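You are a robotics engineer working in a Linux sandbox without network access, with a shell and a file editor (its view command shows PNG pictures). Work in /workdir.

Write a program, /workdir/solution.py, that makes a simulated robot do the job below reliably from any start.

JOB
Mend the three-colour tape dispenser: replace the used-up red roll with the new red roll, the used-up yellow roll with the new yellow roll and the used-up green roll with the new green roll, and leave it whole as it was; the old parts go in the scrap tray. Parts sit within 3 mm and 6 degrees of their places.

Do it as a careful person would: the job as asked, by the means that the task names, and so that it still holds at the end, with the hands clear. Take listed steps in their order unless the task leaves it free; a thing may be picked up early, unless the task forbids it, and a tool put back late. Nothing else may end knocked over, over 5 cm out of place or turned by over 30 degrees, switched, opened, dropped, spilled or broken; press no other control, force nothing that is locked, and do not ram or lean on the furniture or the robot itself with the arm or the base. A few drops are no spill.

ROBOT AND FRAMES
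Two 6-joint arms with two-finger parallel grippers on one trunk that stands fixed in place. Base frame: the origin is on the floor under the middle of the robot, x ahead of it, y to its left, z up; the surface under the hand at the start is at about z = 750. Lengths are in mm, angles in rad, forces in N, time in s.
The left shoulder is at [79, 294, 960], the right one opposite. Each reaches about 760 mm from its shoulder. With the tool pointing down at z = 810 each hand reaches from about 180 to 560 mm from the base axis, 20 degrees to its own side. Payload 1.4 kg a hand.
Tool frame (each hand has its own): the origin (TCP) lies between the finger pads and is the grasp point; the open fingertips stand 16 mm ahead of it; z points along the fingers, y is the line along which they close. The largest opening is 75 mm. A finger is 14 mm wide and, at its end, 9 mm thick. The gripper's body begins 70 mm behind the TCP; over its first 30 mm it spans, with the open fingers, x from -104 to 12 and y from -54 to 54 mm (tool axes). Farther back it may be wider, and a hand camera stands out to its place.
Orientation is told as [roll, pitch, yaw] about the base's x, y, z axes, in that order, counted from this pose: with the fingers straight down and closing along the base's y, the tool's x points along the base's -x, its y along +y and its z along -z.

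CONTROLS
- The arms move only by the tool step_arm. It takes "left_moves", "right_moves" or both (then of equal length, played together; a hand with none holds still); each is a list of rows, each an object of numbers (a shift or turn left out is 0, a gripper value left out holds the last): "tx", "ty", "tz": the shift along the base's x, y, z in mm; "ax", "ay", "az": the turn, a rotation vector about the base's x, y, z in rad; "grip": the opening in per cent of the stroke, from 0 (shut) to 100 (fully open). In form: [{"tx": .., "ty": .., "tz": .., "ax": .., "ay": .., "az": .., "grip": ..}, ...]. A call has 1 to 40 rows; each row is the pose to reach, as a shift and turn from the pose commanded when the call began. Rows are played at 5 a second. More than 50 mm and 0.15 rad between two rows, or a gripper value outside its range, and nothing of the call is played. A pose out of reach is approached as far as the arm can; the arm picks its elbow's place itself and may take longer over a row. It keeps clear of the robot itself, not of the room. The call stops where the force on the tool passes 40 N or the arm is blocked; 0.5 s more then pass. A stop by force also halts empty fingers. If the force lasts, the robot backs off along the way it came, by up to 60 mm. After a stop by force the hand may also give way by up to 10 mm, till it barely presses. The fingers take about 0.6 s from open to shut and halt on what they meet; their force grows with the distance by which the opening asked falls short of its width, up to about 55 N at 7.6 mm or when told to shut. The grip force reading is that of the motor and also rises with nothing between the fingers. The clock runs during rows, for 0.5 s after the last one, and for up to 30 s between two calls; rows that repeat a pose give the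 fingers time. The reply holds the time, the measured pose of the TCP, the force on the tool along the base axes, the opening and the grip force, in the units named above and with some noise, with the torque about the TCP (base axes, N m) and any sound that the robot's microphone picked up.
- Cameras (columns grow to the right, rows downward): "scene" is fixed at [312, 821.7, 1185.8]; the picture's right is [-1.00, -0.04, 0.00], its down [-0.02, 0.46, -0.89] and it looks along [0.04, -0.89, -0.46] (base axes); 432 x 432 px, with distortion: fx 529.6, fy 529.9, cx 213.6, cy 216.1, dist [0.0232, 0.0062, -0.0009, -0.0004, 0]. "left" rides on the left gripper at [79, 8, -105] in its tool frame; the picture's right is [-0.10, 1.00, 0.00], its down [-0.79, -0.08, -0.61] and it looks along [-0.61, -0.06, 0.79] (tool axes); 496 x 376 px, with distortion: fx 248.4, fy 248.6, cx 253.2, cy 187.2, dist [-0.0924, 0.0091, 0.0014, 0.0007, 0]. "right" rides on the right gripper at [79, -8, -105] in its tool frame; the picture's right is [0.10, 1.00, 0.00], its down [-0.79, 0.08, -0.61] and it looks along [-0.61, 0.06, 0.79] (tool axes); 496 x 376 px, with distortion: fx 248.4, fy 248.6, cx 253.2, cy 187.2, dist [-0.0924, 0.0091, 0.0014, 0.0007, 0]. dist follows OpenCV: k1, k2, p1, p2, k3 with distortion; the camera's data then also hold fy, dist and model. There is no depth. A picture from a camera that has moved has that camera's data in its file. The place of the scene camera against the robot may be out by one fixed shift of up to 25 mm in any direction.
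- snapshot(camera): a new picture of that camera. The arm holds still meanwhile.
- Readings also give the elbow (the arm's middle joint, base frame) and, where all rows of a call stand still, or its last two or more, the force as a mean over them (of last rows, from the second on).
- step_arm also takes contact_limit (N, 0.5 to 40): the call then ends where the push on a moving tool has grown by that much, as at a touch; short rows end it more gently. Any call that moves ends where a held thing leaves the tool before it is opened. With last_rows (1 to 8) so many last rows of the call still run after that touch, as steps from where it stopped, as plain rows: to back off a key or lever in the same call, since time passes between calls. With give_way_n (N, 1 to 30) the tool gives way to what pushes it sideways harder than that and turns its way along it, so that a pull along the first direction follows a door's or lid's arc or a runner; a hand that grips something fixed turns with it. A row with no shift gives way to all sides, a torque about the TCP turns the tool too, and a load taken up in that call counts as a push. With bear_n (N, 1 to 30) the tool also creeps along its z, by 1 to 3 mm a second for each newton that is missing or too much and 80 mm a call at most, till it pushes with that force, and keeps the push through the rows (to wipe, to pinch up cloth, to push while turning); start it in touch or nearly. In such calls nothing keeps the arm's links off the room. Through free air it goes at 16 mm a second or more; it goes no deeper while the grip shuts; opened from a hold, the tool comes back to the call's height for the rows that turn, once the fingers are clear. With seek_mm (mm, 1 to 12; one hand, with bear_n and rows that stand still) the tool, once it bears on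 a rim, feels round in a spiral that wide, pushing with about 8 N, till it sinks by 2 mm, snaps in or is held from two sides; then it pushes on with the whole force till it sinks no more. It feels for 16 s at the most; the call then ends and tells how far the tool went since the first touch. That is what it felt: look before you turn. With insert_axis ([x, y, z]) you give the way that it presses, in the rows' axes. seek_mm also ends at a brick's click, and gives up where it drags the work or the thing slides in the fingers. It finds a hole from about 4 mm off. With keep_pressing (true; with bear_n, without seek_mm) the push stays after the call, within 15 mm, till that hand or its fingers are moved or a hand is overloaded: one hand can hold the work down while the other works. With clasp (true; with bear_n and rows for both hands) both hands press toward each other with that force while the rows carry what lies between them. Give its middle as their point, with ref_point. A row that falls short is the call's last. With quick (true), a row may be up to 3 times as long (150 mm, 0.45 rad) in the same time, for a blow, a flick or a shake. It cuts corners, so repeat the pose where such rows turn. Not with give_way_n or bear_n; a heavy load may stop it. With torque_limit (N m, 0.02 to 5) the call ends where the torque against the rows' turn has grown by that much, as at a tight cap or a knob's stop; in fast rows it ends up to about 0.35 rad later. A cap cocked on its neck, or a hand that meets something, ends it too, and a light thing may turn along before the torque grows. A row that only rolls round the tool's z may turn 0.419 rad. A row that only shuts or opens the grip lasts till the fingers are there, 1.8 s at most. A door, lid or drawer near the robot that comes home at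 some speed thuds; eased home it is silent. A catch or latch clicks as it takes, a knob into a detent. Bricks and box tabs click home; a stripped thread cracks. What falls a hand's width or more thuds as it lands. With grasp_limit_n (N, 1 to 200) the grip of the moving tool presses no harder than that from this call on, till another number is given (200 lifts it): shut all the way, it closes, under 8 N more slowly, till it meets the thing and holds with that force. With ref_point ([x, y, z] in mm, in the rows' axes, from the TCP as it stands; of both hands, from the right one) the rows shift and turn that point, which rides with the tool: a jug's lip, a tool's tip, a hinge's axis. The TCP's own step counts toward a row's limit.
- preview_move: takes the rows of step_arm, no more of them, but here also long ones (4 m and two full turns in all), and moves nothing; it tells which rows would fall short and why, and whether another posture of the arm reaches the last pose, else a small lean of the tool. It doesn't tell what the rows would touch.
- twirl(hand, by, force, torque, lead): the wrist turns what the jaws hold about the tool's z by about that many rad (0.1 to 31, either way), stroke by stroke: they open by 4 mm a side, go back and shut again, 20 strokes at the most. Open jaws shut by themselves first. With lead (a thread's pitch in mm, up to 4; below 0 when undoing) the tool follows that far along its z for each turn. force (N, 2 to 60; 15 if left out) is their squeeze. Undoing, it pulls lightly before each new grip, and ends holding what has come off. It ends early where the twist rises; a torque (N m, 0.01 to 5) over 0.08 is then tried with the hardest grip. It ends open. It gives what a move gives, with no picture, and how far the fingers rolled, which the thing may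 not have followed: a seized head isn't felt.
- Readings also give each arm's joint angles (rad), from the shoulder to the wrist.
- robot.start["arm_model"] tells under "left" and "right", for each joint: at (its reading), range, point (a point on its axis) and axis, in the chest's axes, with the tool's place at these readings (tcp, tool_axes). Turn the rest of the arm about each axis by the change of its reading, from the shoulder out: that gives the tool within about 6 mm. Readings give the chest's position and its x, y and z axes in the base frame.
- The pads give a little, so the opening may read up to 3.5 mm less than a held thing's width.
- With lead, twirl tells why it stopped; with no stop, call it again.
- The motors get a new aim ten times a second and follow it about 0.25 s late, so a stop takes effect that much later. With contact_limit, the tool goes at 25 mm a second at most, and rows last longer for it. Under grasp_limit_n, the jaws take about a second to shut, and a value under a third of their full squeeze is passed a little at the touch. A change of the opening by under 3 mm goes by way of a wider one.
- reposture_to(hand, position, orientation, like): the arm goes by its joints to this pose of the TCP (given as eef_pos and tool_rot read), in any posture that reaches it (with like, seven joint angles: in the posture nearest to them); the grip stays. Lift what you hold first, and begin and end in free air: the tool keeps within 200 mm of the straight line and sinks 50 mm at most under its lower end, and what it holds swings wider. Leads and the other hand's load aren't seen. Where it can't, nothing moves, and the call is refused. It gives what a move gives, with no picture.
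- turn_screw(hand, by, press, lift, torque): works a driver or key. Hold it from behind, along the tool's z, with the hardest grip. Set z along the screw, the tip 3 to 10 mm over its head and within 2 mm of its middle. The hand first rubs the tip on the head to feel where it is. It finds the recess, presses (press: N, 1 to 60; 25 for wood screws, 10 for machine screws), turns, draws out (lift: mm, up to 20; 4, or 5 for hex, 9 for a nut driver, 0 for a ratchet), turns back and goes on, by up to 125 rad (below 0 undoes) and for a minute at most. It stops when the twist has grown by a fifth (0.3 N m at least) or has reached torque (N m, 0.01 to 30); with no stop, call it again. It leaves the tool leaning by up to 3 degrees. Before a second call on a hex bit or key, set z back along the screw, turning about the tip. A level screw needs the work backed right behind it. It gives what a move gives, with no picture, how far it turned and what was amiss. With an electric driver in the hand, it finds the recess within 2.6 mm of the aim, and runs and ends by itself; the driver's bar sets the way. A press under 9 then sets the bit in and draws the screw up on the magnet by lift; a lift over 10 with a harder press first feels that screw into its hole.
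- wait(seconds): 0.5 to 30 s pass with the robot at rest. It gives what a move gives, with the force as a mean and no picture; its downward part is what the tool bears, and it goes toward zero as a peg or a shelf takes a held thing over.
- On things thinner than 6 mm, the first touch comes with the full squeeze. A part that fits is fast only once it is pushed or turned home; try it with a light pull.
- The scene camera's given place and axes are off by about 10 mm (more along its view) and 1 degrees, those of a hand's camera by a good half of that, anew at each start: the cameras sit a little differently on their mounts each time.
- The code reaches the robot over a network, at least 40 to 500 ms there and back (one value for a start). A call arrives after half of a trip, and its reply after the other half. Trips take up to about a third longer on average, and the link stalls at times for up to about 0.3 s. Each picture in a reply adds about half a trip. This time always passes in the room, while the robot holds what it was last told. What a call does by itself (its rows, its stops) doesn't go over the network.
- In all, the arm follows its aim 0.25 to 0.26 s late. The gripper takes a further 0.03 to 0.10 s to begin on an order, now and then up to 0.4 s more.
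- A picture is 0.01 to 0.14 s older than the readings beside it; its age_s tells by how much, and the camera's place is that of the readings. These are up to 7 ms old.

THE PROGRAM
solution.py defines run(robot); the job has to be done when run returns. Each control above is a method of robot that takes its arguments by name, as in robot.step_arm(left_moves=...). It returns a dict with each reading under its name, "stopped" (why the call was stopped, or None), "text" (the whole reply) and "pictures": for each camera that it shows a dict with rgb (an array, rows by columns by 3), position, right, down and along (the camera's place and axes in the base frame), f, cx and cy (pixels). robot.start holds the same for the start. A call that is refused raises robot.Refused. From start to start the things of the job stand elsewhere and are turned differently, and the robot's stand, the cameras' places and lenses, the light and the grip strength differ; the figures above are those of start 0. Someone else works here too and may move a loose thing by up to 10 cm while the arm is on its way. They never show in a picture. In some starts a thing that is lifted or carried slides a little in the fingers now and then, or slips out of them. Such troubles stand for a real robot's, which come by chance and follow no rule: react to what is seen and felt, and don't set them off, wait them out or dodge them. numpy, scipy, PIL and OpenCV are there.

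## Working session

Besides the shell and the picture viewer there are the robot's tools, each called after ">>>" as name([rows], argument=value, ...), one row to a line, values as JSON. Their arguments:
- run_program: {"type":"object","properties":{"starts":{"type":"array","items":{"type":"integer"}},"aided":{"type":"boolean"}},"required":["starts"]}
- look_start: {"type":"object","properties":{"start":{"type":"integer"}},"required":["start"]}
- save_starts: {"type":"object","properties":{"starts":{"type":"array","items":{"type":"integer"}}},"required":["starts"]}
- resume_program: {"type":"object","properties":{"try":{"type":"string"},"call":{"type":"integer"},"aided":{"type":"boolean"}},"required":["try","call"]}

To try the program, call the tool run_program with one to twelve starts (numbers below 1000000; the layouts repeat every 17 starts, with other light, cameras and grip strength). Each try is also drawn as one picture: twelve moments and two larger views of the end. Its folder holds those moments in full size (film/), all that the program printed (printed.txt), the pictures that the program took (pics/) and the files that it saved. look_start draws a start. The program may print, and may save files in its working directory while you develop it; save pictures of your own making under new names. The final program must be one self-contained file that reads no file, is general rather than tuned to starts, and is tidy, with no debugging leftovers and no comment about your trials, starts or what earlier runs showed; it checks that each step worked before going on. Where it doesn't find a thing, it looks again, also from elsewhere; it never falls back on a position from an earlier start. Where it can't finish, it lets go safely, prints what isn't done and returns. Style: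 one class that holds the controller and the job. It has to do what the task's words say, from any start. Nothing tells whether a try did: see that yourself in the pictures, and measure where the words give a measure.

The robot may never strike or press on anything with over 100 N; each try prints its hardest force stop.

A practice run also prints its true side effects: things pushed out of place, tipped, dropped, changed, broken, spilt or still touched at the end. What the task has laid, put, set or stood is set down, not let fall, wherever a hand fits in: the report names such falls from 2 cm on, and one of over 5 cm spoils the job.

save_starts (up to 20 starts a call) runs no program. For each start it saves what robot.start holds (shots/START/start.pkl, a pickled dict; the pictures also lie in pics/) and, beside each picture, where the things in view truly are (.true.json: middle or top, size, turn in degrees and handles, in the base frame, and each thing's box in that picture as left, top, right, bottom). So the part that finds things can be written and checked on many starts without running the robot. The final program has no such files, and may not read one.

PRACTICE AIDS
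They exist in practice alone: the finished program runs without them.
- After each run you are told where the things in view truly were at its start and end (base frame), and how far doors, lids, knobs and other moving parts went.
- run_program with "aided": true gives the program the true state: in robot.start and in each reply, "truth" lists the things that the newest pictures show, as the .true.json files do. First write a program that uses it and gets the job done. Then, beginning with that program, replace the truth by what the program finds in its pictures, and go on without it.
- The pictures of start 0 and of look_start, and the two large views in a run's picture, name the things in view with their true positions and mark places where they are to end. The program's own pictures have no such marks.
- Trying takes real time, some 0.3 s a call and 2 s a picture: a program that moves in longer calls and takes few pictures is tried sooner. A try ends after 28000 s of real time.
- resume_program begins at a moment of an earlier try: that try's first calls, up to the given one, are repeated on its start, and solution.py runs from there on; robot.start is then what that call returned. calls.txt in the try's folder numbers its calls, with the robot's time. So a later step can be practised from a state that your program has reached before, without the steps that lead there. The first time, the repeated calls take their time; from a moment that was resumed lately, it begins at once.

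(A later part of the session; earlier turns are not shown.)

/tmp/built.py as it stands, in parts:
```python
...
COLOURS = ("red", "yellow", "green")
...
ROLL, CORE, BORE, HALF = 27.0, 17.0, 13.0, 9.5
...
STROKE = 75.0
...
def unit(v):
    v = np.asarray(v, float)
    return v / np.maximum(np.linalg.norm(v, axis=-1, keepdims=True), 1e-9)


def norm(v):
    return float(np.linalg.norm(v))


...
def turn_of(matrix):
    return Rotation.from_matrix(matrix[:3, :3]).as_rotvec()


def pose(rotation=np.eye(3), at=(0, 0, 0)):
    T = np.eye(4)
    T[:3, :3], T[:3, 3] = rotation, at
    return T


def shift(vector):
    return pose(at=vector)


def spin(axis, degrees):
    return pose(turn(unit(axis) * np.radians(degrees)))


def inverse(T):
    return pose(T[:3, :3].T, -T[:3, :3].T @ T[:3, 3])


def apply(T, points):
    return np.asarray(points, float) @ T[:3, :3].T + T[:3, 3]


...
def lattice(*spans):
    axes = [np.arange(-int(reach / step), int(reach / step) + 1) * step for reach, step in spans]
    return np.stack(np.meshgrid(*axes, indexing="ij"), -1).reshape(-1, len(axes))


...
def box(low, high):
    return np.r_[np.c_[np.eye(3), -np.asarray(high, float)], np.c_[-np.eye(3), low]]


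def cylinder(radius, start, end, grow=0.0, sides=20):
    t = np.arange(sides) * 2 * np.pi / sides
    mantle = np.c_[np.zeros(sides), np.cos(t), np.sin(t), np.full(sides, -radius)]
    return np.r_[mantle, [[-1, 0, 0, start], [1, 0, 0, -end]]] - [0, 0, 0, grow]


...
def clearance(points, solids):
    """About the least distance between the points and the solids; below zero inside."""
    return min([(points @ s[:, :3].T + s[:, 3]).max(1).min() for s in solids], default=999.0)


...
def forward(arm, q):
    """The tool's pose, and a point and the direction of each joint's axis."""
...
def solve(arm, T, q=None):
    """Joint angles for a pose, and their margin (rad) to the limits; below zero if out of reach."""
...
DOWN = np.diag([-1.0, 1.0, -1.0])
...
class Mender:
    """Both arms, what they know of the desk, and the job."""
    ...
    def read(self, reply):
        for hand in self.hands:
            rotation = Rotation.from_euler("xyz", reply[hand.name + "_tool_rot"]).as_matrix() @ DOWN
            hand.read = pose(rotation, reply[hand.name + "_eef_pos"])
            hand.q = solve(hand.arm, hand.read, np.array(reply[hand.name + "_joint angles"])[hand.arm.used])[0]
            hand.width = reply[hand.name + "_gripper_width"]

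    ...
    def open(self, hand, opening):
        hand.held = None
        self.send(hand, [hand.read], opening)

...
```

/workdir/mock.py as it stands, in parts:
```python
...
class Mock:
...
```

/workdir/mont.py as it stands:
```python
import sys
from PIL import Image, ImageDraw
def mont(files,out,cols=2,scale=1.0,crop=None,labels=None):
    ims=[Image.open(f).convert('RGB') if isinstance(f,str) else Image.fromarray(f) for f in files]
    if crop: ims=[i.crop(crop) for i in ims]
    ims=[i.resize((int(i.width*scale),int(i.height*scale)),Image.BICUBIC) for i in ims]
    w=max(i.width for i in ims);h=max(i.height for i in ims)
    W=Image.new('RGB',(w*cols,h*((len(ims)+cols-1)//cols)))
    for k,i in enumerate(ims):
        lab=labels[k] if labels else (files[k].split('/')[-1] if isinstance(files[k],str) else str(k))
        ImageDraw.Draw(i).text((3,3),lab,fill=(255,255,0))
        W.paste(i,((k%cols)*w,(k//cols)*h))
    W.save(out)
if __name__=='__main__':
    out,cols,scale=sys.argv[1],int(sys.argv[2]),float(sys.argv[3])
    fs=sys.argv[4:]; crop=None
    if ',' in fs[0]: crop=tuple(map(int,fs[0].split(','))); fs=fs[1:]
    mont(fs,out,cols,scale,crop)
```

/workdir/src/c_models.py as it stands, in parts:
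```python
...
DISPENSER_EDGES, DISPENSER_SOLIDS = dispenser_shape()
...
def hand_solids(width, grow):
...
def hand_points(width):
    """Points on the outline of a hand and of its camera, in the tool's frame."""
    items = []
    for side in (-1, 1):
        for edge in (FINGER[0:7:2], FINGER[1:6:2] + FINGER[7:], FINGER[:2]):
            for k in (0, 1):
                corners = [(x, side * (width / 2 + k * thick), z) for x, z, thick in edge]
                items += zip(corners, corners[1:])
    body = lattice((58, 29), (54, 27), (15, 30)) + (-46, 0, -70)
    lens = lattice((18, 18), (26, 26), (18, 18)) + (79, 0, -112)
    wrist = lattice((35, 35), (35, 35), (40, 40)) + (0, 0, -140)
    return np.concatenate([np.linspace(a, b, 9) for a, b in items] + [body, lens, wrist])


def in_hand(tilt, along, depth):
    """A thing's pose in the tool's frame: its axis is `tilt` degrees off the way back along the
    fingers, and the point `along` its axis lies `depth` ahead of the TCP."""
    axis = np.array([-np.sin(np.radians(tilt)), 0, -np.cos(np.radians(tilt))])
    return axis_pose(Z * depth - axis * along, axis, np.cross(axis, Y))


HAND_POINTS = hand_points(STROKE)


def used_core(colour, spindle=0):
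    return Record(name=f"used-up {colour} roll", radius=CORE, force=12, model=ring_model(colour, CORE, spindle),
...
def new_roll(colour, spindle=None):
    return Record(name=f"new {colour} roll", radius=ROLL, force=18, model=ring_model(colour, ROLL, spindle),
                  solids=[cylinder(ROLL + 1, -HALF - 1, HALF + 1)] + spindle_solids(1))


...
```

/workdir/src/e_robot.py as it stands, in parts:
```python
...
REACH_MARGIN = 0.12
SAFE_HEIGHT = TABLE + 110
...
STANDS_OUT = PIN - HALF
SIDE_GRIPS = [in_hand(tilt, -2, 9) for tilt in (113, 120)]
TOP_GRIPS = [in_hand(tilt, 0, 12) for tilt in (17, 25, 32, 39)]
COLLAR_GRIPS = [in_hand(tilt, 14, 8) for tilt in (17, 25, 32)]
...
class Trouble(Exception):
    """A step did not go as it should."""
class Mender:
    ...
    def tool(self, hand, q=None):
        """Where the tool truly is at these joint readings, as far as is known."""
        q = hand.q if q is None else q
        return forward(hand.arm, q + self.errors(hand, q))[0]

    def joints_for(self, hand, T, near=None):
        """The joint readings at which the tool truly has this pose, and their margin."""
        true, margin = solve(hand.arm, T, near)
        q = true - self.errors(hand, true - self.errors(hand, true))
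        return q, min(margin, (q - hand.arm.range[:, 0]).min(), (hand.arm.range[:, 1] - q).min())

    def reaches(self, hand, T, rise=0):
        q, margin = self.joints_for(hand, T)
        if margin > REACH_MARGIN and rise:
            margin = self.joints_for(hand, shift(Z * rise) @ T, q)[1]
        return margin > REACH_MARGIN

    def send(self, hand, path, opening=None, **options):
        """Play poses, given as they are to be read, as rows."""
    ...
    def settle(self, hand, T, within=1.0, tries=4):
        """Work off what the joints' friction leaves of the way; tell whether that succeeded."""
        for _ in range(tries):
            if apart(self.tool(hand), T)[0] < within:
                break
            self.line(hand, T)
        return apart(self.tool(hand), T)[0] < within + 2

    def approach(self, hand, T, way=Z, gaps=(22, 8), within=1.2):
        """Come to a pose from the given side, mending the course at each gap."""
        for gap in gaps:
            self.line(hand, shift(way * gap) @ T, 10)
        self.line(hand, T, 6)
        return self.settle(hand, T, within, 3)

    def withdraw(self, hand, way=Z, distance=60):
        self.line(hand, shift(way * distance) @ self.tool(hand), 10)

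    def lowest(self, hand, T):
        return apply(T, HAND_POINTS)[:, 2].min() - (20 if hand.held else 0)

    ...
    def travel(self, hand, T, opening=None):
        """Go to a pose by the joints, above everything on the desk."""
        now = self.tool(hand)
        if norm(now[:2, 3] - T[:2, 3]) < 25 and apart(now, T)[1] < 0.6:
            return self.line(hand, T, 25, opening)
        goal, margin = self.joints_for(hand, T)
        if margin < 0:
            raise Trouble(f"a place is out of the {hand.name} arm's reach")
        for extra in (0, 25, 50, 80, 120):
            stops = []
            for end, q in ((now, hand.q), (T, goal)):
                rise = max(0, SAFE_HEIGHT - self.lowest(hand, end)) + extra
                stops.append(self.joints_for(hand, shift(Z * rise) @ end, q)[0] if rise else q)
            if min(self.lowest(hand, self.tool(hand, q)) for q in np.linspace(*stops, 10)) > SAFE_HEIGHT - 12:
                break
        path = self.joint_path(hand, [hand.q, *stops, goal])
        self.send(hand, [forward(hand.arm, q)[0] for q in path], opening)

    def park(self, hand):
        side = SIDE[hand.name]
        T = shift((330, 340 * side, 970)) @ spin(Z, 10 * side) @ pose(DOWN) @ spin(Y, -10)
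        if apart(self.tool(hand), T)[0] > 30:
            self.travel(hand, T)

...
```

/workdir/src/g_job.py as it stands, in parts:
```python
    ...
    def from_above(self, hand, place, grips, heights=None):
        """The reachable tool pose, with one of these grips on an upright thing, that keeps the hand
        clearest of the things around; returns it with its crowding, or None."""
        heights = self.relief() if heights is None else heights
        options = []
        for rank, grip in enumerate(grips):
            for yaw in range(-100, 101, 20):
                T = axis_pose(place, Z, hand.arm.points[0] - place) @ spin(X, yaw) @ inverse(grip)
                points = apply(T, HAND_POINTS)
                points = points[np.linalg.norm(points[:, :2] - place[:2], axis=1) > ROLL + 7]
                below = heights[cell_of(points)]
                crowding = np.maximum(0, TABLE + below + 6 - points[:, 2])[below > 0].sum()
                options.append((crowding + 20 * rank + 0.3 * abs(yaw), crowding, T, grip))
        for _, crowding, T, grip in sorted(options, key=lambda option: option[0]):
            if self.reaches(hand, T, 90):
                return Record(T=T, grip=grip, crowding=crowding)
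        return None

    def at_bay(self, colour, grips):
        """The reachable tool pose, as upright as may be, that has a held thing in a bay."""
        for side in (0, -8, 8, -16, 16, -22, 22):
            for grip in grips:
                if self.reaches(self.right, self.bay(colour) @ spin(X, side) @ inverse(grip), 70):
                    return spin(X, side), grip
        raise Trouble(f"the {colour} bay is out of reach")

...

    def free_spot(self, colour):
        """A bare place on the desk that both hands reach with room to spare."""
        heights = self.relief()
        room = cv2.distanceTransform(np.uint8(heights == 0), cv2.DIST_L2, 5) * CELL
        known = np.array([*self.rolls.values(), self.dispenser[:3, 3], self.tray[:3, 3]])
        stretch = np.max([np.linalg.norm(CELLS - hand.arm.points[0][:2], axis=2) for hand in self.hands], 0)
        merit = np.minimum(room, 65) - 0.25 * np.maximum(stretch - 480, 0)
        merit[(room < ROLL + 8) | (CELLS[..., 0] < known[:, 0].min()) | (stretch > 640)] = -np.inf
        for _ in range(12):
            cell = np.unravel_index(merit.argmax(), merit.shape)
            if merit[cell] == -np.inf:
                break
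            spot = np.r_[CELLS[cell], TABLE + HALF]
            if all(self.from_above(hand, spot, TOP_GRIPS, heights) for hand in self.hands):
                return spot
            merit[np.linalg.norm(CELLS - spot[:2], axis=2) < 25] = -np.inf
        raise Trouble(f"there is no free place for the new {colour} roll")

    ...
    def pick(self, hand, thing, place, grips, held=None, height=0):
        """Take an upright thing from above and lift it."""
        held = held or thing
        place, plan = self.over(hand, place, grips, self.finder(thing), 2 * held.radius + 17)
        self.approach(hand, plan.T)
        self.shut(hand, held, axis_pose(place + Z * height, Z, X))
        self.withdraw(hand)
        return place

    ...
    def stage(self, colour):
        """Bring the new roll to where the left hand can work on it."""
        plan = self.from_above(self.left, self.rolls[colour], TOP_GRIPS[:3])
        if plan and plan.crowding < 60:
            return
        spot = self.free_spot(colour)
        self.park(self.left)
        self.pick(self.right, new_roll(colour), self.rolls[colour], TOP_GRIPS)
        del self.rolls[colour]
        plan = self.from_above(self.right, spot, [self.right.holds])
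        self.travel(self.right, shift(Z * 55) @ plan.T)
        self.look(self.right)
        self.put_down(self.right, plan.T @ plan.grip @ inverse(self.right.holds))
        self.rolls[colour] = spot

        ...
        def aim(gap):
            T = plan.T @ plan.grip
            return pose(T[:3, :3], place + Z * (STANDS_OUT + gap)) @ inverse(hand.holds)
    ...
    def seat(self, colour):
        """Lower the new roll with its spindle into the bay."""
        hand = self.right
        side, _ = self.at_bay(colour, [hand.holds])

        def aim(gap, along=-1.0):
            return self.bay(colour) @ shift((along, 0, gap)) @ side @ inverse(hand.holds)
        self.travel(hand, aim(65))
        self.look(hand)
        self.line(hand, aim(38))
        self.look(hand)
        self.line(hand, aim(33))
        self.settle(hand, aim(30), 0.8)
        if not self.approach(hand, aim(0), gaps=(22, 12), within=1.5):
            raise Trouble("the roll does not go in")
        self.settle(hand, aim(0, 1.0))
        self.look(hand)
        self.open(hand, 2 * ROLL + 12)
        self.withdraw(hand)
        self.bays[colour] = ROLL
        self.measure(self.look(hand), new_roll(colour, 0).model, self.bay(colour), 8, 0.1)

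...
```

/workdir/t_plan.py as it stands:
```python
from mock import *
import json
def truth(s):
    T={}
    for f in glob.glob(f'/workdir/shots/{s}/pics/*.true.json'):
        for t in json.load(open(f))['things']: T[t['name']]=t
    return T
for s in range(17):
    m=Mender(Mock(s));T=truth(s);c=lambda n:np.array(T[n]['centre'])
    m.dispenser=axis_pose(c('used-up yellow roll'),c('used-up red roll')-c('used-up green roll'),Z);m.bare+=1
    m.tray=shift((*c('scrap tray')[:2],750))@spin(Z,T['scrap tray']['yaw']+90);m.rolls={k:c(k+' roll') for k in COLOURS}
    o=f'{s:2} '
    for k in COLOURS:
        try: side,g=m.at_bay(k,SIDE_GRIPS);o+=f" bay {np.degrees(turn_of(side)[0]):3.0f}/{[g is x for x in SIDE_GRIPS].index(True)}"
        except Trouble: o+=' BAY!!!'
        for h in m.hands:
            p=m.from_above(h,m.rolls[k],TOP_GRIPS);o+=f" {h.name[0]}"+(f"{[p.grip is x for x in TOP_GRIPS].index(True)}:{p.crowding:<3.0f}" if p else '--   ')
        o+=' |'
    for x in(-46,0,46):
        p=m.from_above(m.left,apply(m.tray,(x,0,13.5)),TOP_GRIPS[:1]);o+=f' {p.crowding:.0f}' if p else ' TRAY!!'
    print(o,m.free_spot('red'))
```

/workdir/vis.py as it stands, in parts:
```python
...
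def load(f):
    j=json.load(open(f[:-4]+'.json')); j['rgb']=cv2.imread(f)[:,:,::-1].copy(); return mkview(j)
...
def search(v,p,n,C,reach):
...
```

```bash
cd /workdir; cat > x_body.py <<'E'
from dev import *
def run(robot):
    m=Mender(robot);h=m.right;out=[]
    for y in(-380,-250,-130,0,120):
      for z in(770,830,900):
        for psi,lean in((0,17),(0,35),(60,20),(100,20),(-60,17)):
            R=spin(Z,psi)@pose(DOWN)@spin(Y,-lean)
            path=[shift((330,y,900))@R]+[shift((x,y,z))@R for x in range(330,129,-10)]
            rows=[dict(zip(("tx","ty","tz","ax","ay","az"),np.r_[T[:3,3]-h.read[:3,3],turn_of(T@inverse(h.read))].tolist())) for T in path]
            try: r=robot.preview_move(right_moves=rows)
            except robot.Refused as e: r=dict(text='REFUSED '+str(e))
            out.append((y,z,psi,lean,r))
    pickle.dump(out,open('prev.pkl','wb'))
E
cat > solution.py <<'E'
import sys; sys.path.insert(0,'/workdir')
from x_body import run
E
```

```text
(no output)
```

>>> run_program(starts=[12], aided=true)

```text
start 12: the program ran to its end; ended at 13 s after 75 calls; force stops 0; side effects: none; picture: runs/010_start12/film.png
truly, at the start (base frame, mm): three-colour tape dispenser middle [297.0, 49.0, 778.0], turned -130.0 degrees; ribbed spindle middle [349.0, 76.0, 795.0], turned -135.0 degrees; ribbed spindle middle [314.0, 35.0, 795.0], turned -135.0 degrees; ribbed spindle middle [279.0, -7.0, 795.0], turned -135.0 degrees; red roll middle [232.0, -138.0, 759.0], turned -164.0 degrees; yellow roll middle [416.0, -126.0, 759.0], turned -4.0 degrees; green roll middle [324.0, -271.0, 763.0], turned -122.0 degrees; used-up red roll middle [349.0, 76.0, 795.0], turned 50.0 degrees; used-up yellow roll middle [314.0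, 35.0, 795.0], turned 50.0 degrees; used-up green roll middle [279.0, -7.0, 795.0], turned 50.0 degrees; scrap top [415.0, 280.0, 754.0], turned -116.0 degrees; supply tray middle [307.0, -263.0, 756.0], turned -91.0 degrees; scrap tray middle [415.0, 280.0, 762.0], turned -116.0 degrees; clear tape roll middle [551.0, -172.0, 756.0], turned -90.0 degrees; empty tape core middle [572.0, -17.0, 787.0], turned 100.0 degrees; tape spindle middle [572.0, -13.0, 787.0], turned 90.0 degrees
truly, at the end (base frame, mm): three-colour tape dispenser middle [297.0, 49.0, 778.0], turned -130.0 degrees; ribbed spindle middle [349.0, 76.0, 795.0], turned -135.0 degrees; ribbed spindle middle [314.0, 35.0, 795.0], turned -135.0 degrees; ribbed spindle middle [279.0, -7.0, 795.0], turned -135.0 degrees; red roll middle [232.0, -138.0, 759.0], turned -164.0 degrees; yellow roll middle [416.0, -126.0, 759.0], turned -4.0 degrees; green roll middle [324.0, -271.0, 763.0], turned -122.0 degrees; used-up red roll middle [349.0, 76.0, 795.0], turned 50.0 degrees; used-up yellow roll middle [314.0, 35.0, 795.0], turned 50.0 degrees; used-up green roll middle [279.0, -7.0, 795.0], turned 50.0 degrees; scrap top [415.0, 280.0, 754.0], turned -116.0 degrees; supply tray middle [307.0, -263.0, 756.0], turned -91.0 degrees; scrap tray middle [415.0, 280.0, 762.0], turned -116.0 degrees; clear tape roll middle [551.0, -172.0, 756.0], turned -90.0 degrees; empty tape core middle [572.0, -17.0, 787.0], turned 100.0 degrees; tape spindle middle [572.0, -13.0, 787.0], turned 90.0 degrees
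```

```bash
cd /workdir; python3 - <<'E'
import pickle
o=pickle.load(open('runs/010_start12/prev.pkl','rb'))
print(o[30][4].keys());print(o[30][:4],o[30][4]['text'][:1200]);print(o[2][:4],o[2][4]['text'][:500]);print(o[10][:4],o[10][4]['text'][:500])
E
```

```text
dict_keys(['stopped', 'text', 'right hand would fall short', 'truth', 'pictures'])
(-130, 770, 0, 17) right hand would fall short: row 6, 7, 8, 9, 10, 11, 12, 13, 14, 15, 16, 17, 18, 19, 20, 21, 22 (row 6: the arm would meet the robot's body; short by 9.0 mm and 0.0 rad; no clear posture reaches the last pose from here)
(-380, 770, 60, 20) right hand would fall short: row 12, 13, 14, 15, 16, 17, 18, 19, 20, 21, 22 (row 12: the arm would meet the robot's body; short by 4.0 mm and 0.0 rad; no clear posture reaches the last pose from here)
(-380, 900, 0, 17) right hand would fall short: row 21, 22 (row 21: the arm would meet the robot's body; short by 12.0 mm and 0.0 rad; no clear posture reaches the last pose from here; it does with the tool turned by [0.0, 0.524, 0.0] rad about the base axes)
```

```bash
cd /workdir; cat > t_body.py <<'E'
from mock import *
import re
o=pickle.load(open('/workdir/runs/010_start12/prev.pkl','rb'));m=Mender(Mock(12));h=m.right
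for y,z,psi,lean,r in o:
    g=re.search(r'\(row (\d+): ([^;]*); short by ([\d.]+)',r['text'])
    if (psi,lean)==(0,17): print(f'\n{y} {z}',end=': ')
    if not g: print(f'[{psi},{lean}] none',end=' | ');continue
    x=330-10*(int(g[1])-2)+float(g[3]);T=shift((x,y,z))@spin(Z,psi)@pose(DOWN)@spin(Y,-lean)
    q,_=solve(h.arm,T);_,P,_=forward(h.arm,q)
    print(f'[{psi},{lean}] {"B" if "body" in g[2] else g[2][:9]} x{x:.0f} cam{apply(T,(79,0,-105)).round().astype(int).tolist()}',end=' | ')
print(o[30][4]['right hand would fall short'][:100])
E
python3 t_body.py; python3 mont.py v/m.png 2 1 runs/009_start12/film/*1[01]*.png runs/009_start12/pics/02[26]_*.png 2>&1 | tail -1; ls runs/009_start12/film
```

```text
-380 770: [0,17] B x298 cam[192, -380, 847] | [0,35] B x319 cam[194, -380, 811] | [60,20] B x234 cam[179, -475, 842] | [100,20] joint 6 a x345 cam[364, -488, 842] | [-60,17] B x247 cam[194, -288, 847] | 
-380 830: [0,17] B x180 cam[74, -380, 907] | [0,35] B x250 cam[125, -380, 871] | [60,20] B x221 cam[166, -475, 902] | [100,20] joint 6 a x345 cam[364, -488, 902] | [-60,17] B x220 cam[167, -288, 907] | 
-380 900: [0,17] B x152 cam[46, -380, 977] | [0,35] B x171 cam[46, -380, 941] | [60,20] B x168 cam[113, -475, 972] | [100,20] joint 6 a x345 cam[364, -488, 972] | [-60,17] B x191 cam[138, -288, 977] | 
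-250 770: [0,17] B x299 cam[193, -250, 847] | [0,35] B x319 cam[194, -250, 811] | [60,20] B x234 cam[179, -345, 842] | [100,20] B x240 cam[259, -358, 842] | [-60,17] B x247 cam[194, -158, 847] | 
-250 830: [0,17] B x237 cam[131, -250, 907] | [0,35] B x258 cam[133, -250, 871] | [60,20] B x221 cam[166, -345, 902] | [100,20] B x225 cam[244, -358, 902] | [-60,17] B x220 cam[167, -158, 907] | 
-250 900: [0,17] B x240 cam[134, -250, 977] | [0,35] B x275 cam[150, -250, 941] | [60,20] B x170 cam[115, -345, 972] | [100,20] B x186 cam[205, -358, 972] | [-60,17] B x185 cam[132, -158, 977] | 
-130 770: [0,17] B x299 cam[193, -130, 847] | [0,35] B x319 cam[194, -130, 811] | [60,20] B x234 cam[179, -225, 842] | [100,20] B x240 cam[259, -238, 842] | [-60,17] B x247 cam[194, -38, 847] | 
-130 830: [0,17] B x182 cam[76, -130, 907] | [0,35] B x194 cam[69, -130, 871] | [60,20] B x221 cam[166, -225, 902] | [100,20] B x225 cam[244, -238, 902] | [-60,17] B x220 cam[167, -38, 907] | 
-130 900: [0,17] none | [0,35] none | [60,20] B x164 cam[109, -225, 972] | [100,20] none | [-60,17] joint 6 a x177 cam[124, -38, 977] | 
0 770: [0,17] the arm w x352 cam[246, 0, 847] | [0,35] the arm w x357 cam[232, 0, 811] | [60,20] the arm w x443 cam[388, -95, 842] | [100,20] the arm w x449 cam[468, -108, 842] | [-60,17] the arm w x358 cam[305, 92, 847] | 
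0 830: [0,17] the arm w x352 cam[246, 0, 907] | [0,35] the arm w x357 cam[232, 0, 871] | [60,20] the arm w x383 cam[328, -95, 902] | [100,20] the arm w x388 cam[407, -108, 902] | [-60,17] the arm w x358 cam[305, 92, 907] | 
0 900: [0,17] the arm w x352 cam[246, 0, 977] | [0,35] the arm w x357 cam[232, 0, 941] | [60,20] none | [100,20] none | [-60,17] the arm w x358 cam[305, 92, 977] | 
120 770: [0,17] the arm w x487 cam[381, 120, 847] | [0,35] the arm w x474 cam[349, 120, 811] | [60,20] the arm w x489 cam[434, 25, 842] | [100,20] the arm w x494 cam[513, 12, 842] | [-60,17] the arm w x485 cam[432, 212, 847] | 
120 830: [0,17] the arm w x487 cam[381, 120, 907] | [0,35] the arm w x474 cam[349, 120, 871] | [60,20] the arm w x489 cam[434, 25, 902] | [100,20] the arm w x494 cam[513, 12, 902] | [-60,17] the arm w x485 cam[432, 212, 907] | 
120 900: [0,17] the arm w x487 cam[381, 120, 977] | [0,35] the arm w x474 cam[349, 120, 941] | [60,20] the arm w x489 cam[434, 25, 972] | [100,20] the arm w x494 cam[513, 12, 972] | [-60,17] the arm w x485 cam[432, 212, 977] | row 6, 7, 8, 9, 10, 11, 12, 13, 14, 15, 16, 17, 18, 19, 20, 21, 22 (row 6: the arm would meet the ro
00_0s.png
01_8s.png
02_15s.png
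03_21s.png
04_28s.png
05_40s.png
06_46s.png
07_54s.png
08_90s.png
09_95s.png
10_102s.png
11_103s.png
```

```bash
cd /workdir; python3 - <<'E'
import json,glob,pickle
for s in range(17):
    T={}
    for f in glob.glob(f'/workdir/shots/{s}/pics/*.true.json'):
        for t in json.load(open(f))['things']: T[t['name']]=t
    st=pickle.load(open(f'shots/{s}/start.pkl','rb'))
    print(s,[[int(v) for v in T[k]['centre'][:2]] for k in('red roll','yellow roll','green roll','scrap tray','used-up red roll','used-up green roll')],[round(v) for v in st['left_eef_pos'][:2]],[round(v) for v in st['right_eef_pos'][:2]])
E
python3 mont.py v/m.png 3 1.2 runs/009_start12/film/{00,10}*.png shots/3/pics/000_scene.png
```

```text
0 [[572, -43], [265, -298], [370, -93], [471, 338], [427, 105], [341, 40]] [338, 203] [262, -76]
1 [[493, -200], [347, -333], [370, -428], [422, 154], [341, -38], [357, -145]] [273, 24] [292, -264]
2 [[395, -140], [318, -145], [354, -259], [486, 330], [318, 159], [406, 96]] [359, 226] [261, -84]
3 [[336, -65], [541, 126], [465, -294], [401, 344], [339, 136], [334, 28]] [355, 249] [269, -49]
4 [[499, -121], [331, -157], [377, -328], [367, 261], [450, 88], [464, -19]] [261, 461] [293, -159]
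5 [[308, -262], [492, -243], [360, -116], [356, 364], [429, 159], [340, 98]] [309, 242] [272, -32]
6 [[186, -455], [328, -231], [429, -230], [355, 173], [329, -2], [359, -106]] [272, 34] [285, -273]
7 [[486, -102], [393, -76], [313, -188], [497, 326], [488, 133], [417, 51]] [275, 188] [318, -102]
8 [[509, -103], [281, -198], [294, -375], [381, 207], [385, 41], [397, -67]] [312, 119] [303, -140]
9 [[539, -361], [406, -114], [624, -100], [459, 300], [468, 142], [479, 34]] [283, 177] [275, -446]
10 [[222, -45], [189, -434], [439, -454], [245, 114], [390, -119], [374, -226]] [272, 4] [284, -274]
11 [[403, -249], [625, -92], [409, -80], [444, 344], [492, 139], [503, 32]] [321, 228] [318, -101]
12 [[232, -138], [416, -126], [324, -271], [415, 280], [349, 76], [279, -7]] [307, 128] [312, -118]
13 [[476, -284], [340, -404], [263, -193], [388, 237], [426, 19], [360, -66]] [275, 440] [291, -163]
14 [[418, -298], [486, -375], [505, -274], [411, 190], [453, 22], [510, -70]] [269, 57] [357, -246]
15 [[450, -461], [380, -316], [504, -245], [413, 132], [377, -73], [343, -176]] [272, 22] [267, -289]
16 [[485, -93], [363, -362], [315, -126], [300, 262], [361, 94], [334, -11]] [358, 223] [276, -441]
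```

View /workdir/v/m.png

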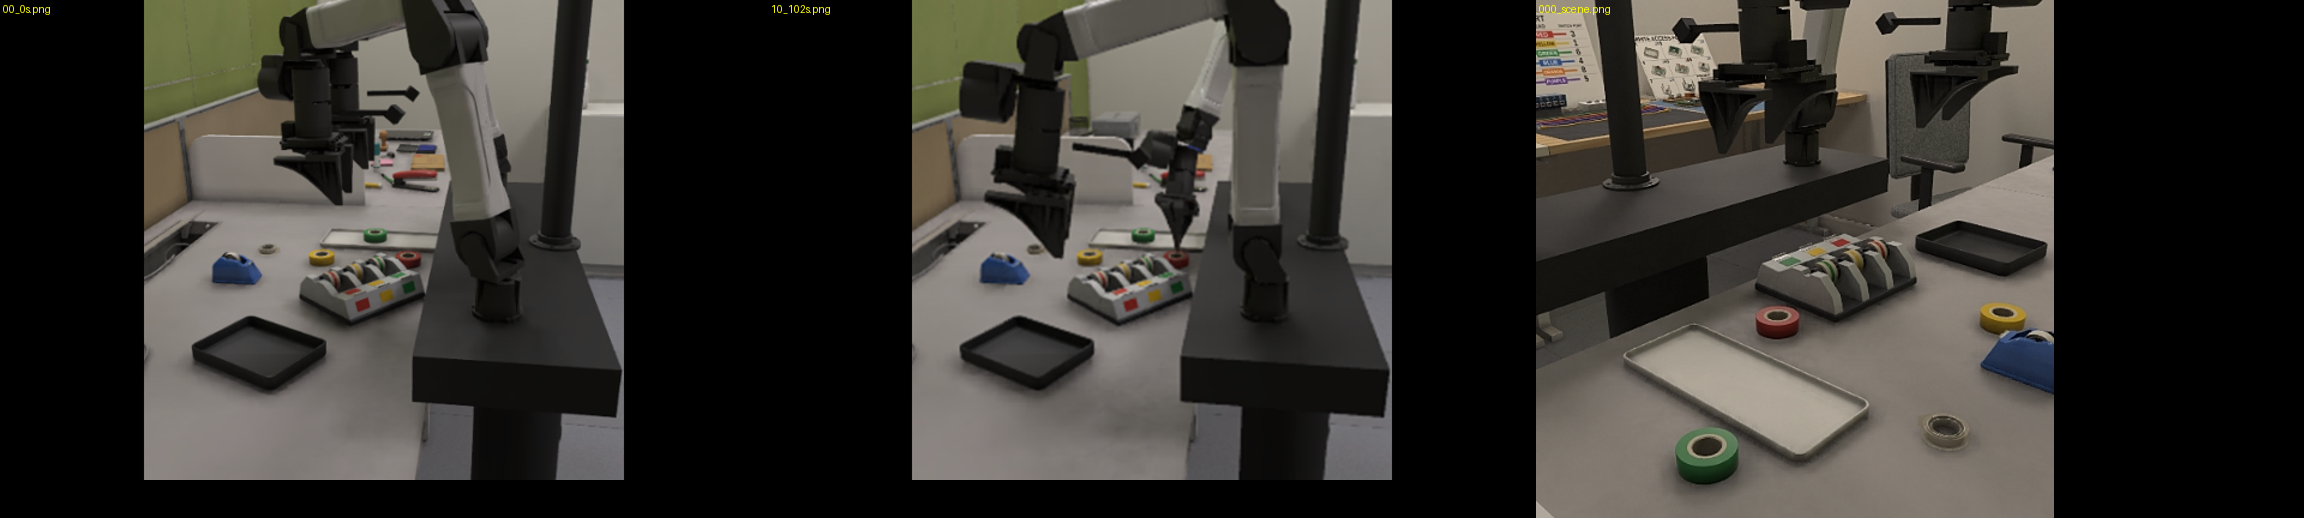

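```bash
cd /workdir; cat > x_body.py <<'E'
from dev import *
import re
def run(robot):
    m=Mender(robot);h=m.right;out=[];f=open('log.txt','w')
    def probe(tag,a,b,psi,lean,side=0,grip=None):
        R=spin(Z,psi)@pose(DOWN)@spin(X,side)@spin(Y,-lean);P=np.linspace(a,b,21)
        path=[shift((330,-330,950))@R,shift((*a[:2],950))@R]+[shift(p)@R for p in P]
        rows=[dict(zip(("tx","ty","tz","ax","ay","az"),np.r_[T[:3,3]-h.read[:3,3],turn_of(T@inverse(h.read))].tolist())) for T in path]
        if grip is not None: rows[0]['grip']=grip
        r=robot.preview_move(right_moves=rows);g=re.search(r'\(row (\d+): ([^;]*); short by ([\d.]+)',r['text'])
        if not g: print(tag,'none',r['text'][:100],list(r),file=f);return
        p=P[max(0,int(g[1])-3)]-unit(np.subtract(b,a))*float(g[3]);T=shift(p)@R
        print(tag,g[1],g[2],p,'cam',apply(T,(79,0,-105)),file=f);out.append((g[2],T))
    probe('top',(140,-130,920),(140,-130,820),60,0)
    probe('end',(140,-560,830),(140,-430,830),90,0)
    probe('end b',(140,-580,830),(140,-430,830),-60,0)
    probe('front',(230,-130,830),(130,-130,830),0,0)
    probe('front shut',(260,-130,830),(130,-130,830),90,0,grip=0)
    probe('front open',(260,-130,830),(130,-130,830),90,0)
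    probe('camera top',(200,-130,850),(200,-130,740),0,0)
    for psi in(-60,-30,0,30,60):
      for lean in(-20,-10,10,30):
        probe(f'roll {psi} {lean}',(186,-455,860),(186,-455,760),psi,lean)
    pickle.dump(out,open('prev.pkl','wb'))
E
```

```text
(no output)
```

>>> run_program(starts=[6], aided=true)

```text
start 6: the program ran to its end; ended at 8 s after 27 calls; force stops 0; side effects: none; picture: runs/011_start6/film.png
truly, at the start (base frame, mm): three-colour tape dispenser middle [322.0, -61.0, 778.0], turned -74.0 degrees; ribbed spindle middle [329.0, -2.0, 795.0], turned -78.0 degrees; ribbed spindle middle [344.0, -54.0, 795.0], turned -78.0 degrees; ribbed spindle middle [359.0, -106.0, 795.0], turned -78.0 degrees; red roll middle [186.0, -455.0, 759.0], turned 172.0 degrees; yellow roll middle [328.0, -231.0, 759.0], turned -40.0 degrees; green roll middle [429.0, -230.0, 759.0], turned 2.0 degrees; used-up red roll middle [329.0, -2.0, 795.0], turned 107.0 degrees; used-up yellow roll middle [344.0, -54.0, 795.0], turned 107.0 degrees; used-up green roll middle [359.0, -106.0, 795.0], turned 107.0 degrees; scrap top [355.0, 173.0, 754.0], turned -81.0 degrees; supply tray middle [295.0, -340.0, 756.0], turned -90.0 degrees; scrap tray middle [355.0, 173.0, 762.0], turned -81.0 degrees; clear tape roll middle [501.0, -272.0, 756.0], turned -90.0 degrees; empty tape core middle [522.0, -117.0, 787.0], turned 100.0 degrees; tape dispenser middle [512.0, -113.0, 776.0], turned -90.0 degrees
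truly, at the end (base frame, mm): three-colour tape dispenser middle [322.0, -61.0, 778.0], turned -74.0 degrees; ribbed spindle middle [329.0, -2.0, 795.0], turned -78.0 degrees; ribbed spindle middle [344.0, -54.0, 795.0], turned -78.0 degrees; ribbed spindle middle [359.0, -106.0, 795.0], turned -78.0 degrees; red roll middle [186.0, -455.0, 759.0], turned 172.0 degrees; yellow roll middle [328.0, -231.0, 759.0], turned -40.0 degrees; green roll middle [429.0, -230.0, 759.0], turned 2.0 degrees; used-up red roll middle [329.0, -2.0, 795.0], turned 107.0 degrees; used-up yellow roll middle [344.0, -54.0, 795.0], turned 107.0 degrees; used-up green roll middle [359.0, -106.0, 795.0], turned 107.0 degrees; scrap top [355.0, 173.0, 754.0], turned -81.0 degrees; supply tray middle [295.0, -340.0, 756.0], turned -90.0 degrees; scrap tray middle [355.0, 173.0, 762.0], turned -81.0 degrees; clear tape roll middle [501.0, -272.0, 756.0], turned -90.0 degrees; empty tape core middle [522.0, -117.0, 787.0], turned 100.0 degrees; tape dispenser middle [512.0, -113.0, 776.0], turned -90.0 degrees
```

```bash
cd /workdir; cut -c1-170 runs/011_start6/log.txt
```

```text
top 13 the arm would meet the robot's body [ 140. -130.  876.] cam [ 100.5 -198.4  981. ]
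end 2 joint 6 at its end (1 is at the shoulder) [ 140. -718.  830.] cam [ 140. -797.  935.]
end b 21 the arm would meet the robot's body [ 140. -449.  830.] cam [ 100.5 -380.6  935. ]
front 16 the arm would meet the robot's body [ 172. -130.  830.] cam [  93. -130.  935.]
front shut 2 the arm would meet the other arm [ 292. -130.  830.] cam [ 292. -209.  935.]
front open 2 the arm would meet the other arm [ 292. -130.  830.] cam [ 292. -209.  935.]
camera top 22 the arm would meet the robot's body [ 200.  -130.   754.5] cam [ 121.  -130.   859.5]
roll -60 -20 none every row is in reach ['stopped', 'text', 'every row is in reach', 'truth', 'pictures']
roll -60 -10 none every row is in reach ['stopped', 'text', 'every row is in reach', 'truth', 'pictures']
roll -60 10 22 the arm would meet the robot's body [ 186. -455.  771.] cam [ 138.  -371.8  860.7]
roll -60 30 3 the arm would meet the robot's body [ 186. -455.  940.] cam [ 125.5 -350.3  991.4]
roll -30 -20 none every row is in reach ['stopped', 'text', 'every row is in reach', 'truth', 'pictures']
roll -30 -10 none every row is in reach ['stopped', 'text', 'every row is in reach', 'truth', 'pictures']
roll -30 10 21 the arm would meet the robot's body [ 186. -455.  777.] cam [ 102.8 -407.   866.7]
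roll -30 30 8 the arm would meet the robot's body [ 186. -455.  840.] cam [  81.3 -394.5  891.4]
roll 0 -20 1 joint 4 at its end (1 is at the shoulder) [ 186. -455.  864.] cam [ 147.7 -455.   989.7]
roll 0 -10 none every row is in reach ['stopped', 'text', 'every row is in reach', 'truth', 'pictures']
roll 0 10 21 the arm would meet the robot's body [ 186. -455.  777.] cam [  90.  -455.   866.7]
roll 0 30 9 the arm would meet the robot's body [ 186. -455.  835.] cam [  65.1 -455.   886.4]
roll 30 -20 3 the arm would meet the robot's body [ 186. -455.  877.] cam [ 152.8 -474.2 1002.7]
roll 30 -10 3 the arm would meet the robot's body [ 186. -455.  877.] cam [ 134.4 -484.8  994.1]
roll 30 10 3 the arm would meet the robot's body [ 186. -455.  878.] cam [ 102.8 -503.   967.7]
roll 30 30 3 the arm would meet the robot's body [ 186. -455.  874.] cam [  81.3 -515.5  925.4]
roll 60 -20 3 the arm would meet the robot's body [ 186. -455.  875.] cam [ 166.8 -488.2 1000.7]
roll 60 -10 3 the arm would meet the robot's body [ 186. -455.  875.] cam [ 156.2 -506.6  992.1]
roll 60 10 3 the arm would meet the robot's body [ 186. -455.  875.] cam [ 138.  -538.2  964.7]
roll 60 30 2 joint 6 at its end (1 is at the shoulder) [ 186. -455.  886.] cam [ 125.5 -559.7  937.4]
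```

```bash
cd /workdir; python3 - <<'E'
def sub(f,a,b):
    s=open(f).read();assert a in s,(f,a);open(f,'w').write(s.replace(a,b))
sub('src/c_models.py',"lens = lattice((18, 18), (26, 26), (18, 18)) + (79, 0, -112)","lens = lattice((19, 19), (22, 22), (15, 15)) + (90, 0, -115)")
sub('src/c_models.py',"HAND_POINTS = hand_points(STROKE)\n","""HAND_POINTS = hand_points(STROKE)
TRUNK = [box((-150, -445, 780), (160, 445, 852)), box((0, 250, 850), (110, 350, 1050)),
         box((0, -350, 850), (110, -250, 1050))]
""")
sub('src/e_robot.py',"""        q, margin = self.joints_for(hand, T)
        if margin > REACH_MARGIN and rise:
            margin = self.joints_for(hand, shift(Z * rise) @ T, q)[1]
        return margin > REACH_MARGIN
""","""        \"\"\"Whether the hand can have this pose and rise straight from it, clear of the trunk.\"\"\"
        q = None
        for height in np.linspace(0, rise, 3 if rise else 1):
            q, margin = self.joints_for(hand, shift(Z * height) @ T, q)
            if margin < REACH_MARGIN or not self.clear_of_trunk(hand, q):
                return False
        return True

    def clear_of_trunk(self, hand, q):
        return all(clearance(apply(T, HAND_POINTS), TRUNK) > room
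                   for T, room in ((forward(hand.arm, q)[0], 7), (self.tool(hand, q), 3)))
""")
sub('src/e_robot.py',"""                stops.append(self.joints_for(hand, shift(Z * rise) @ end, q)[0] if rise else q)
            if min(self.lowest(hand, self.tool(hand, q)) for q in np.linspace(*stops, 10)) > SAFE_HEIGHT - 12:
                break
""","""                outward = (end[:3, 3] - hand.arm.points[0]) * (1, 1, 0)
                way = Z + unit(outward) * np.interp(norm(outward), (230, 280, 460, 540), (0.4, 0, 0, -0.5))
                stops.append(self.joints_for(hand, shift(way * rise) @ end, q)[0] if rise else q)
            if all(self.lowest(hand, self.tool(hand, q)) > SAFE_HEIGHT - 12 and self.clear_of_trunk(hand, q)
                   for q in np.linspace(*stops, 10)):
                break
""")
sub('src/e_robot.py',"""        self.send(hand, [forward(hand.arm, q)[0] for q in path], opening)
""","""        self.send(hand, [forward(hand.arm, q)[0] for q in path], opening)
        if not self.settle(hand, T, 10, 1):
            raise Trouble(f"the {hand.name} hand did not get where it should")
""")
sub('src/e_robot.py',"SIDE_GRIPS = [in_hand(tilt, -2, 9) for tilt in (113, 120)]","SIDE_GRIPS = [in_hand(tilt, along, 9) for tilt, along in ((113, -2), (119, 0), (125, 2))]")
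sub('src/e_robot.py',"(17, 25, 32, 39)]","(17, 25, 32, 39, 4, -8, -18)]")
sub('src/e_robot.py',"def withdraw(self, hand, way=Z, distance=60)","def withdraw(self, hand, way=Z, distance=50)")
sub('src/g_job.py',"if self.reaches(hand, T, 90):","if self.reaches(hand, T, 60):")
sub('src/g_job.py',"@ inverse(grip), 70):","@ inverse(grip), 50):")
sub('src/g_job.py',"self.travel(hand, aim(65))","self.travel(hand, aim(52))")
sub('src/g_job.py',"    def free_spot(self, colour):","    def free_spot(self, colour, grip):")
sub('src/g_job.py',"if all(self.from_above(hand, spot, TOP_GRIPS, heights) for hand in self.hands):","if self.from_above(self.right, spot, [grip], heights) and self.workable(spot, heights):")
sub('src/g_job.py',"""        plan = self.from_above(self.left, self.rolls[colour], TOP_GRIPS[:3])
        if plan and plan.crowding < 60:
            return
        spot = self.free_spot(colour)
        self.park(self.left)
        self.pick(self.right, new_roll(colour), self.rolls[colour], TOP_GRIPS)
        del self.rolls[colour]
""","""        if self.workable(self.rolls[colour]):
            return
        self.park(self.left)
        self.pick(self.right, new_roll(colour), self.rolls[colour], TOP_GRIPS)
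        del self.rolls[colour]
        spot = self.free_spot(colour, self.right.holds)
""")
sub('src/g_job.py',"    def at_bay(self","""    def workable(self, place, heights=None):
        plan = self.from_above(self.left, place, TOP_GRIPS[:3], heights)
        return plan is not None and plan.crowding < 60

    def at_bay(self""")
sub('src/g_job.py',"        self.approach(hand, plan.T)\n","""        if not self.approach(hand, plan.T):
            raise Trouble(f"something keeps the {hand.name} hand from the {held.name}")
""")
sub('t_plan.py',"    print(o,m.free_spot('red'))","""    for k in COLOURS:
        if not m.workable(m.rolls[k]):
            p=m.from_above(m.right,m.rolls[k],TOP_GRIPS)
            try: o+=f' {m.free_spot(k,p.grip)[:2].astype(int)}'
            except Exception as e: o+=' NOSPOT'
    print(o)""")
E
python3 - <<'E'
import sys;sys.path.insert(0,'/workdir')
from dev import *
for g in SIDE_GRIPS:
  o=''
  for r,w in((CORE,48),(ROLL,66)):
    for side in(0,16,-16,22,-22):
        T=shift(X*54)@spin(X,side)@inverse(g);P=np.r_[apply(T,hand_points(w)),apply(T,hand_points(2*r))]
        o+=f' {clearance(P,DISPENSER_SOLIDS):.1f}/{clearance(P[P[:,0]<-30],DISPENSER_SOLIDS+[cylinder(17,x-9.5,x+9.5) for x in(0,-54)]):.0f}'
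    R=inverse(g);L=spin(X,-90)@inverse(TOP_GRIPS[0])
    o+=f' | ho {min(clearance(apply(inverse(R)@L,hand_points(2*r+14)),hand_solids(2*r,0)),clearance(apply(inverse(L)@R,hand_points(2*r)),hand_solids(2*r+14,0))):.1f} |'
  print(o)
E
time python3 t_plan.py
```

```text
 5.2/41 3.8/38 3.8/40 2.1/36 2.1/38 | ho 4.8 | 5.2/41 3.9/38 3.9/40 3.9/36 2.1/38 | ho 10.9 |
 4.2/31 2.1/23 2.1/25 2.0/22 2.0/23 | ho 4.8 | 4.2/31 4.0/23 2.6/25 2.3/22 2.0/23 | ho 12.2 |
 4.7/15 2.1/8 2.1/9 1.4/8 1.4/8 | ho 4.8 | 4.7/15 2.2/8 2.1/9 2.1/8 1.7/8 | ho 12.2 |
 0  bay   0/0 l3:0   r1:0   | bay   0/0 l3:0   r0:0   | bay   0/0 l0:0   r0:0   | 0 0 0 [ 268 -132] [ 268 -132]
 1  bay   0/0 l--    r0:0   | bay   0/0 l--    r0:0   | bay   0/0 l--    r0:0   | 0 0 0 [464 -20] [464 -20] [464 -20]
 2  bay  -8/0 l1:0   r0:0   | bay  -8/0 l0:0   r0:0   | bay  -8/0 l3:0   r0:0   | 0 0 0 [320 -52]
 3  bay   0/0 l0:0   r0:0   | bay   0/0 l0:0   r3:0   | bay   0/0 l--    r0:0   | 0 0 0 [460   0]
 4  bay   0/1 l3:261 r0:0   | bay   0/0 l0:0   r0:0   | bay   0/0 l--    r0:0   | 0 0 0 [ 412 -124] [ 412 -124]
 5  bay   0/1 l2:0   r0:0   | bay   0/0 l--    r0:0   | bay   0/0 l0:0   r0:0   | 0 0 0 [388 -24]
 6  bay   0/0 l--    r4:0   | bay   0/0 l2:27  r0:0   | bay   0/0 l3:731 r0:0   | 0 0 3 [460   0] [460   0]
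 7  bay   0/2 l1:11  r0:0   | bay   0/0 l0:0   r0:0   | bay   0/0 l0:0   r0:0   | 0 0 0
 8  bay   0/0 l2:304 r0:0   | bay   0/0 l0:0   r0:0   | bay   0/0 l--    r0:0   | 0 0 0 [516   0] [516   0]
 9  bay  -8/2 l--    r0:0   | bay   0/2 l0:0   r0:0   | bay   0/0 l--    r2:0   | 0 0 0 [496 -72] [496 -72]
10  bay   0/0 l3:0   r4:0   | bay   0/0 l--    r4:0   | bay   0/0 l--    r0:0   | TRAY!! 0 0 [368  -8] [368  -8] [368  -8]
11  bay -16/1 l3:0   r0:0   | bay  -8/1 l--    r2:0   | bay   0/1 l0:0   r0:0   | 0 0 0 [508 -76] [508 -76]
12  bay   0/0 l0:0   r0:0   | bay   0/0 l1:0   r0:0   | bay   0/0 l3:0   r0:0   | 0 0 0 [444  -4]
13  bay   0/0 l--    r0:0   | bay   0/0 l--    r0:0   | bay   0/0 l0:0   r0:0   | 0 0 0 [264  92] [264  92]
14  bay   0/0 l--    r0:0   | bay   0/0 l--    r0:0   | bay  -8/0 l--    r0:0   | 0 0 0 NOSPOT NOSPOT NOSPOT
15  bay   0/0 l--    r0:0   | bay   0/0 l--    r0:0   | bay   0/0 l--    r0:0   | 0 0 0 [480   8] [480   8] [480   8]
16  bay   0/0 l1:14  r0:0   | bay   0/0 l--    r0:0   | bay   0/0 l0:0   r0:0   | 603 0 0 [468   0]
real	2m34.111s
user	2m33.074s
sys	0m1.025s
```

```bash
cd /workdir; python3 mont.py v/n.png 1 3 runs/009_start12/dbg/bare.png
```

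```text
(no output)
```

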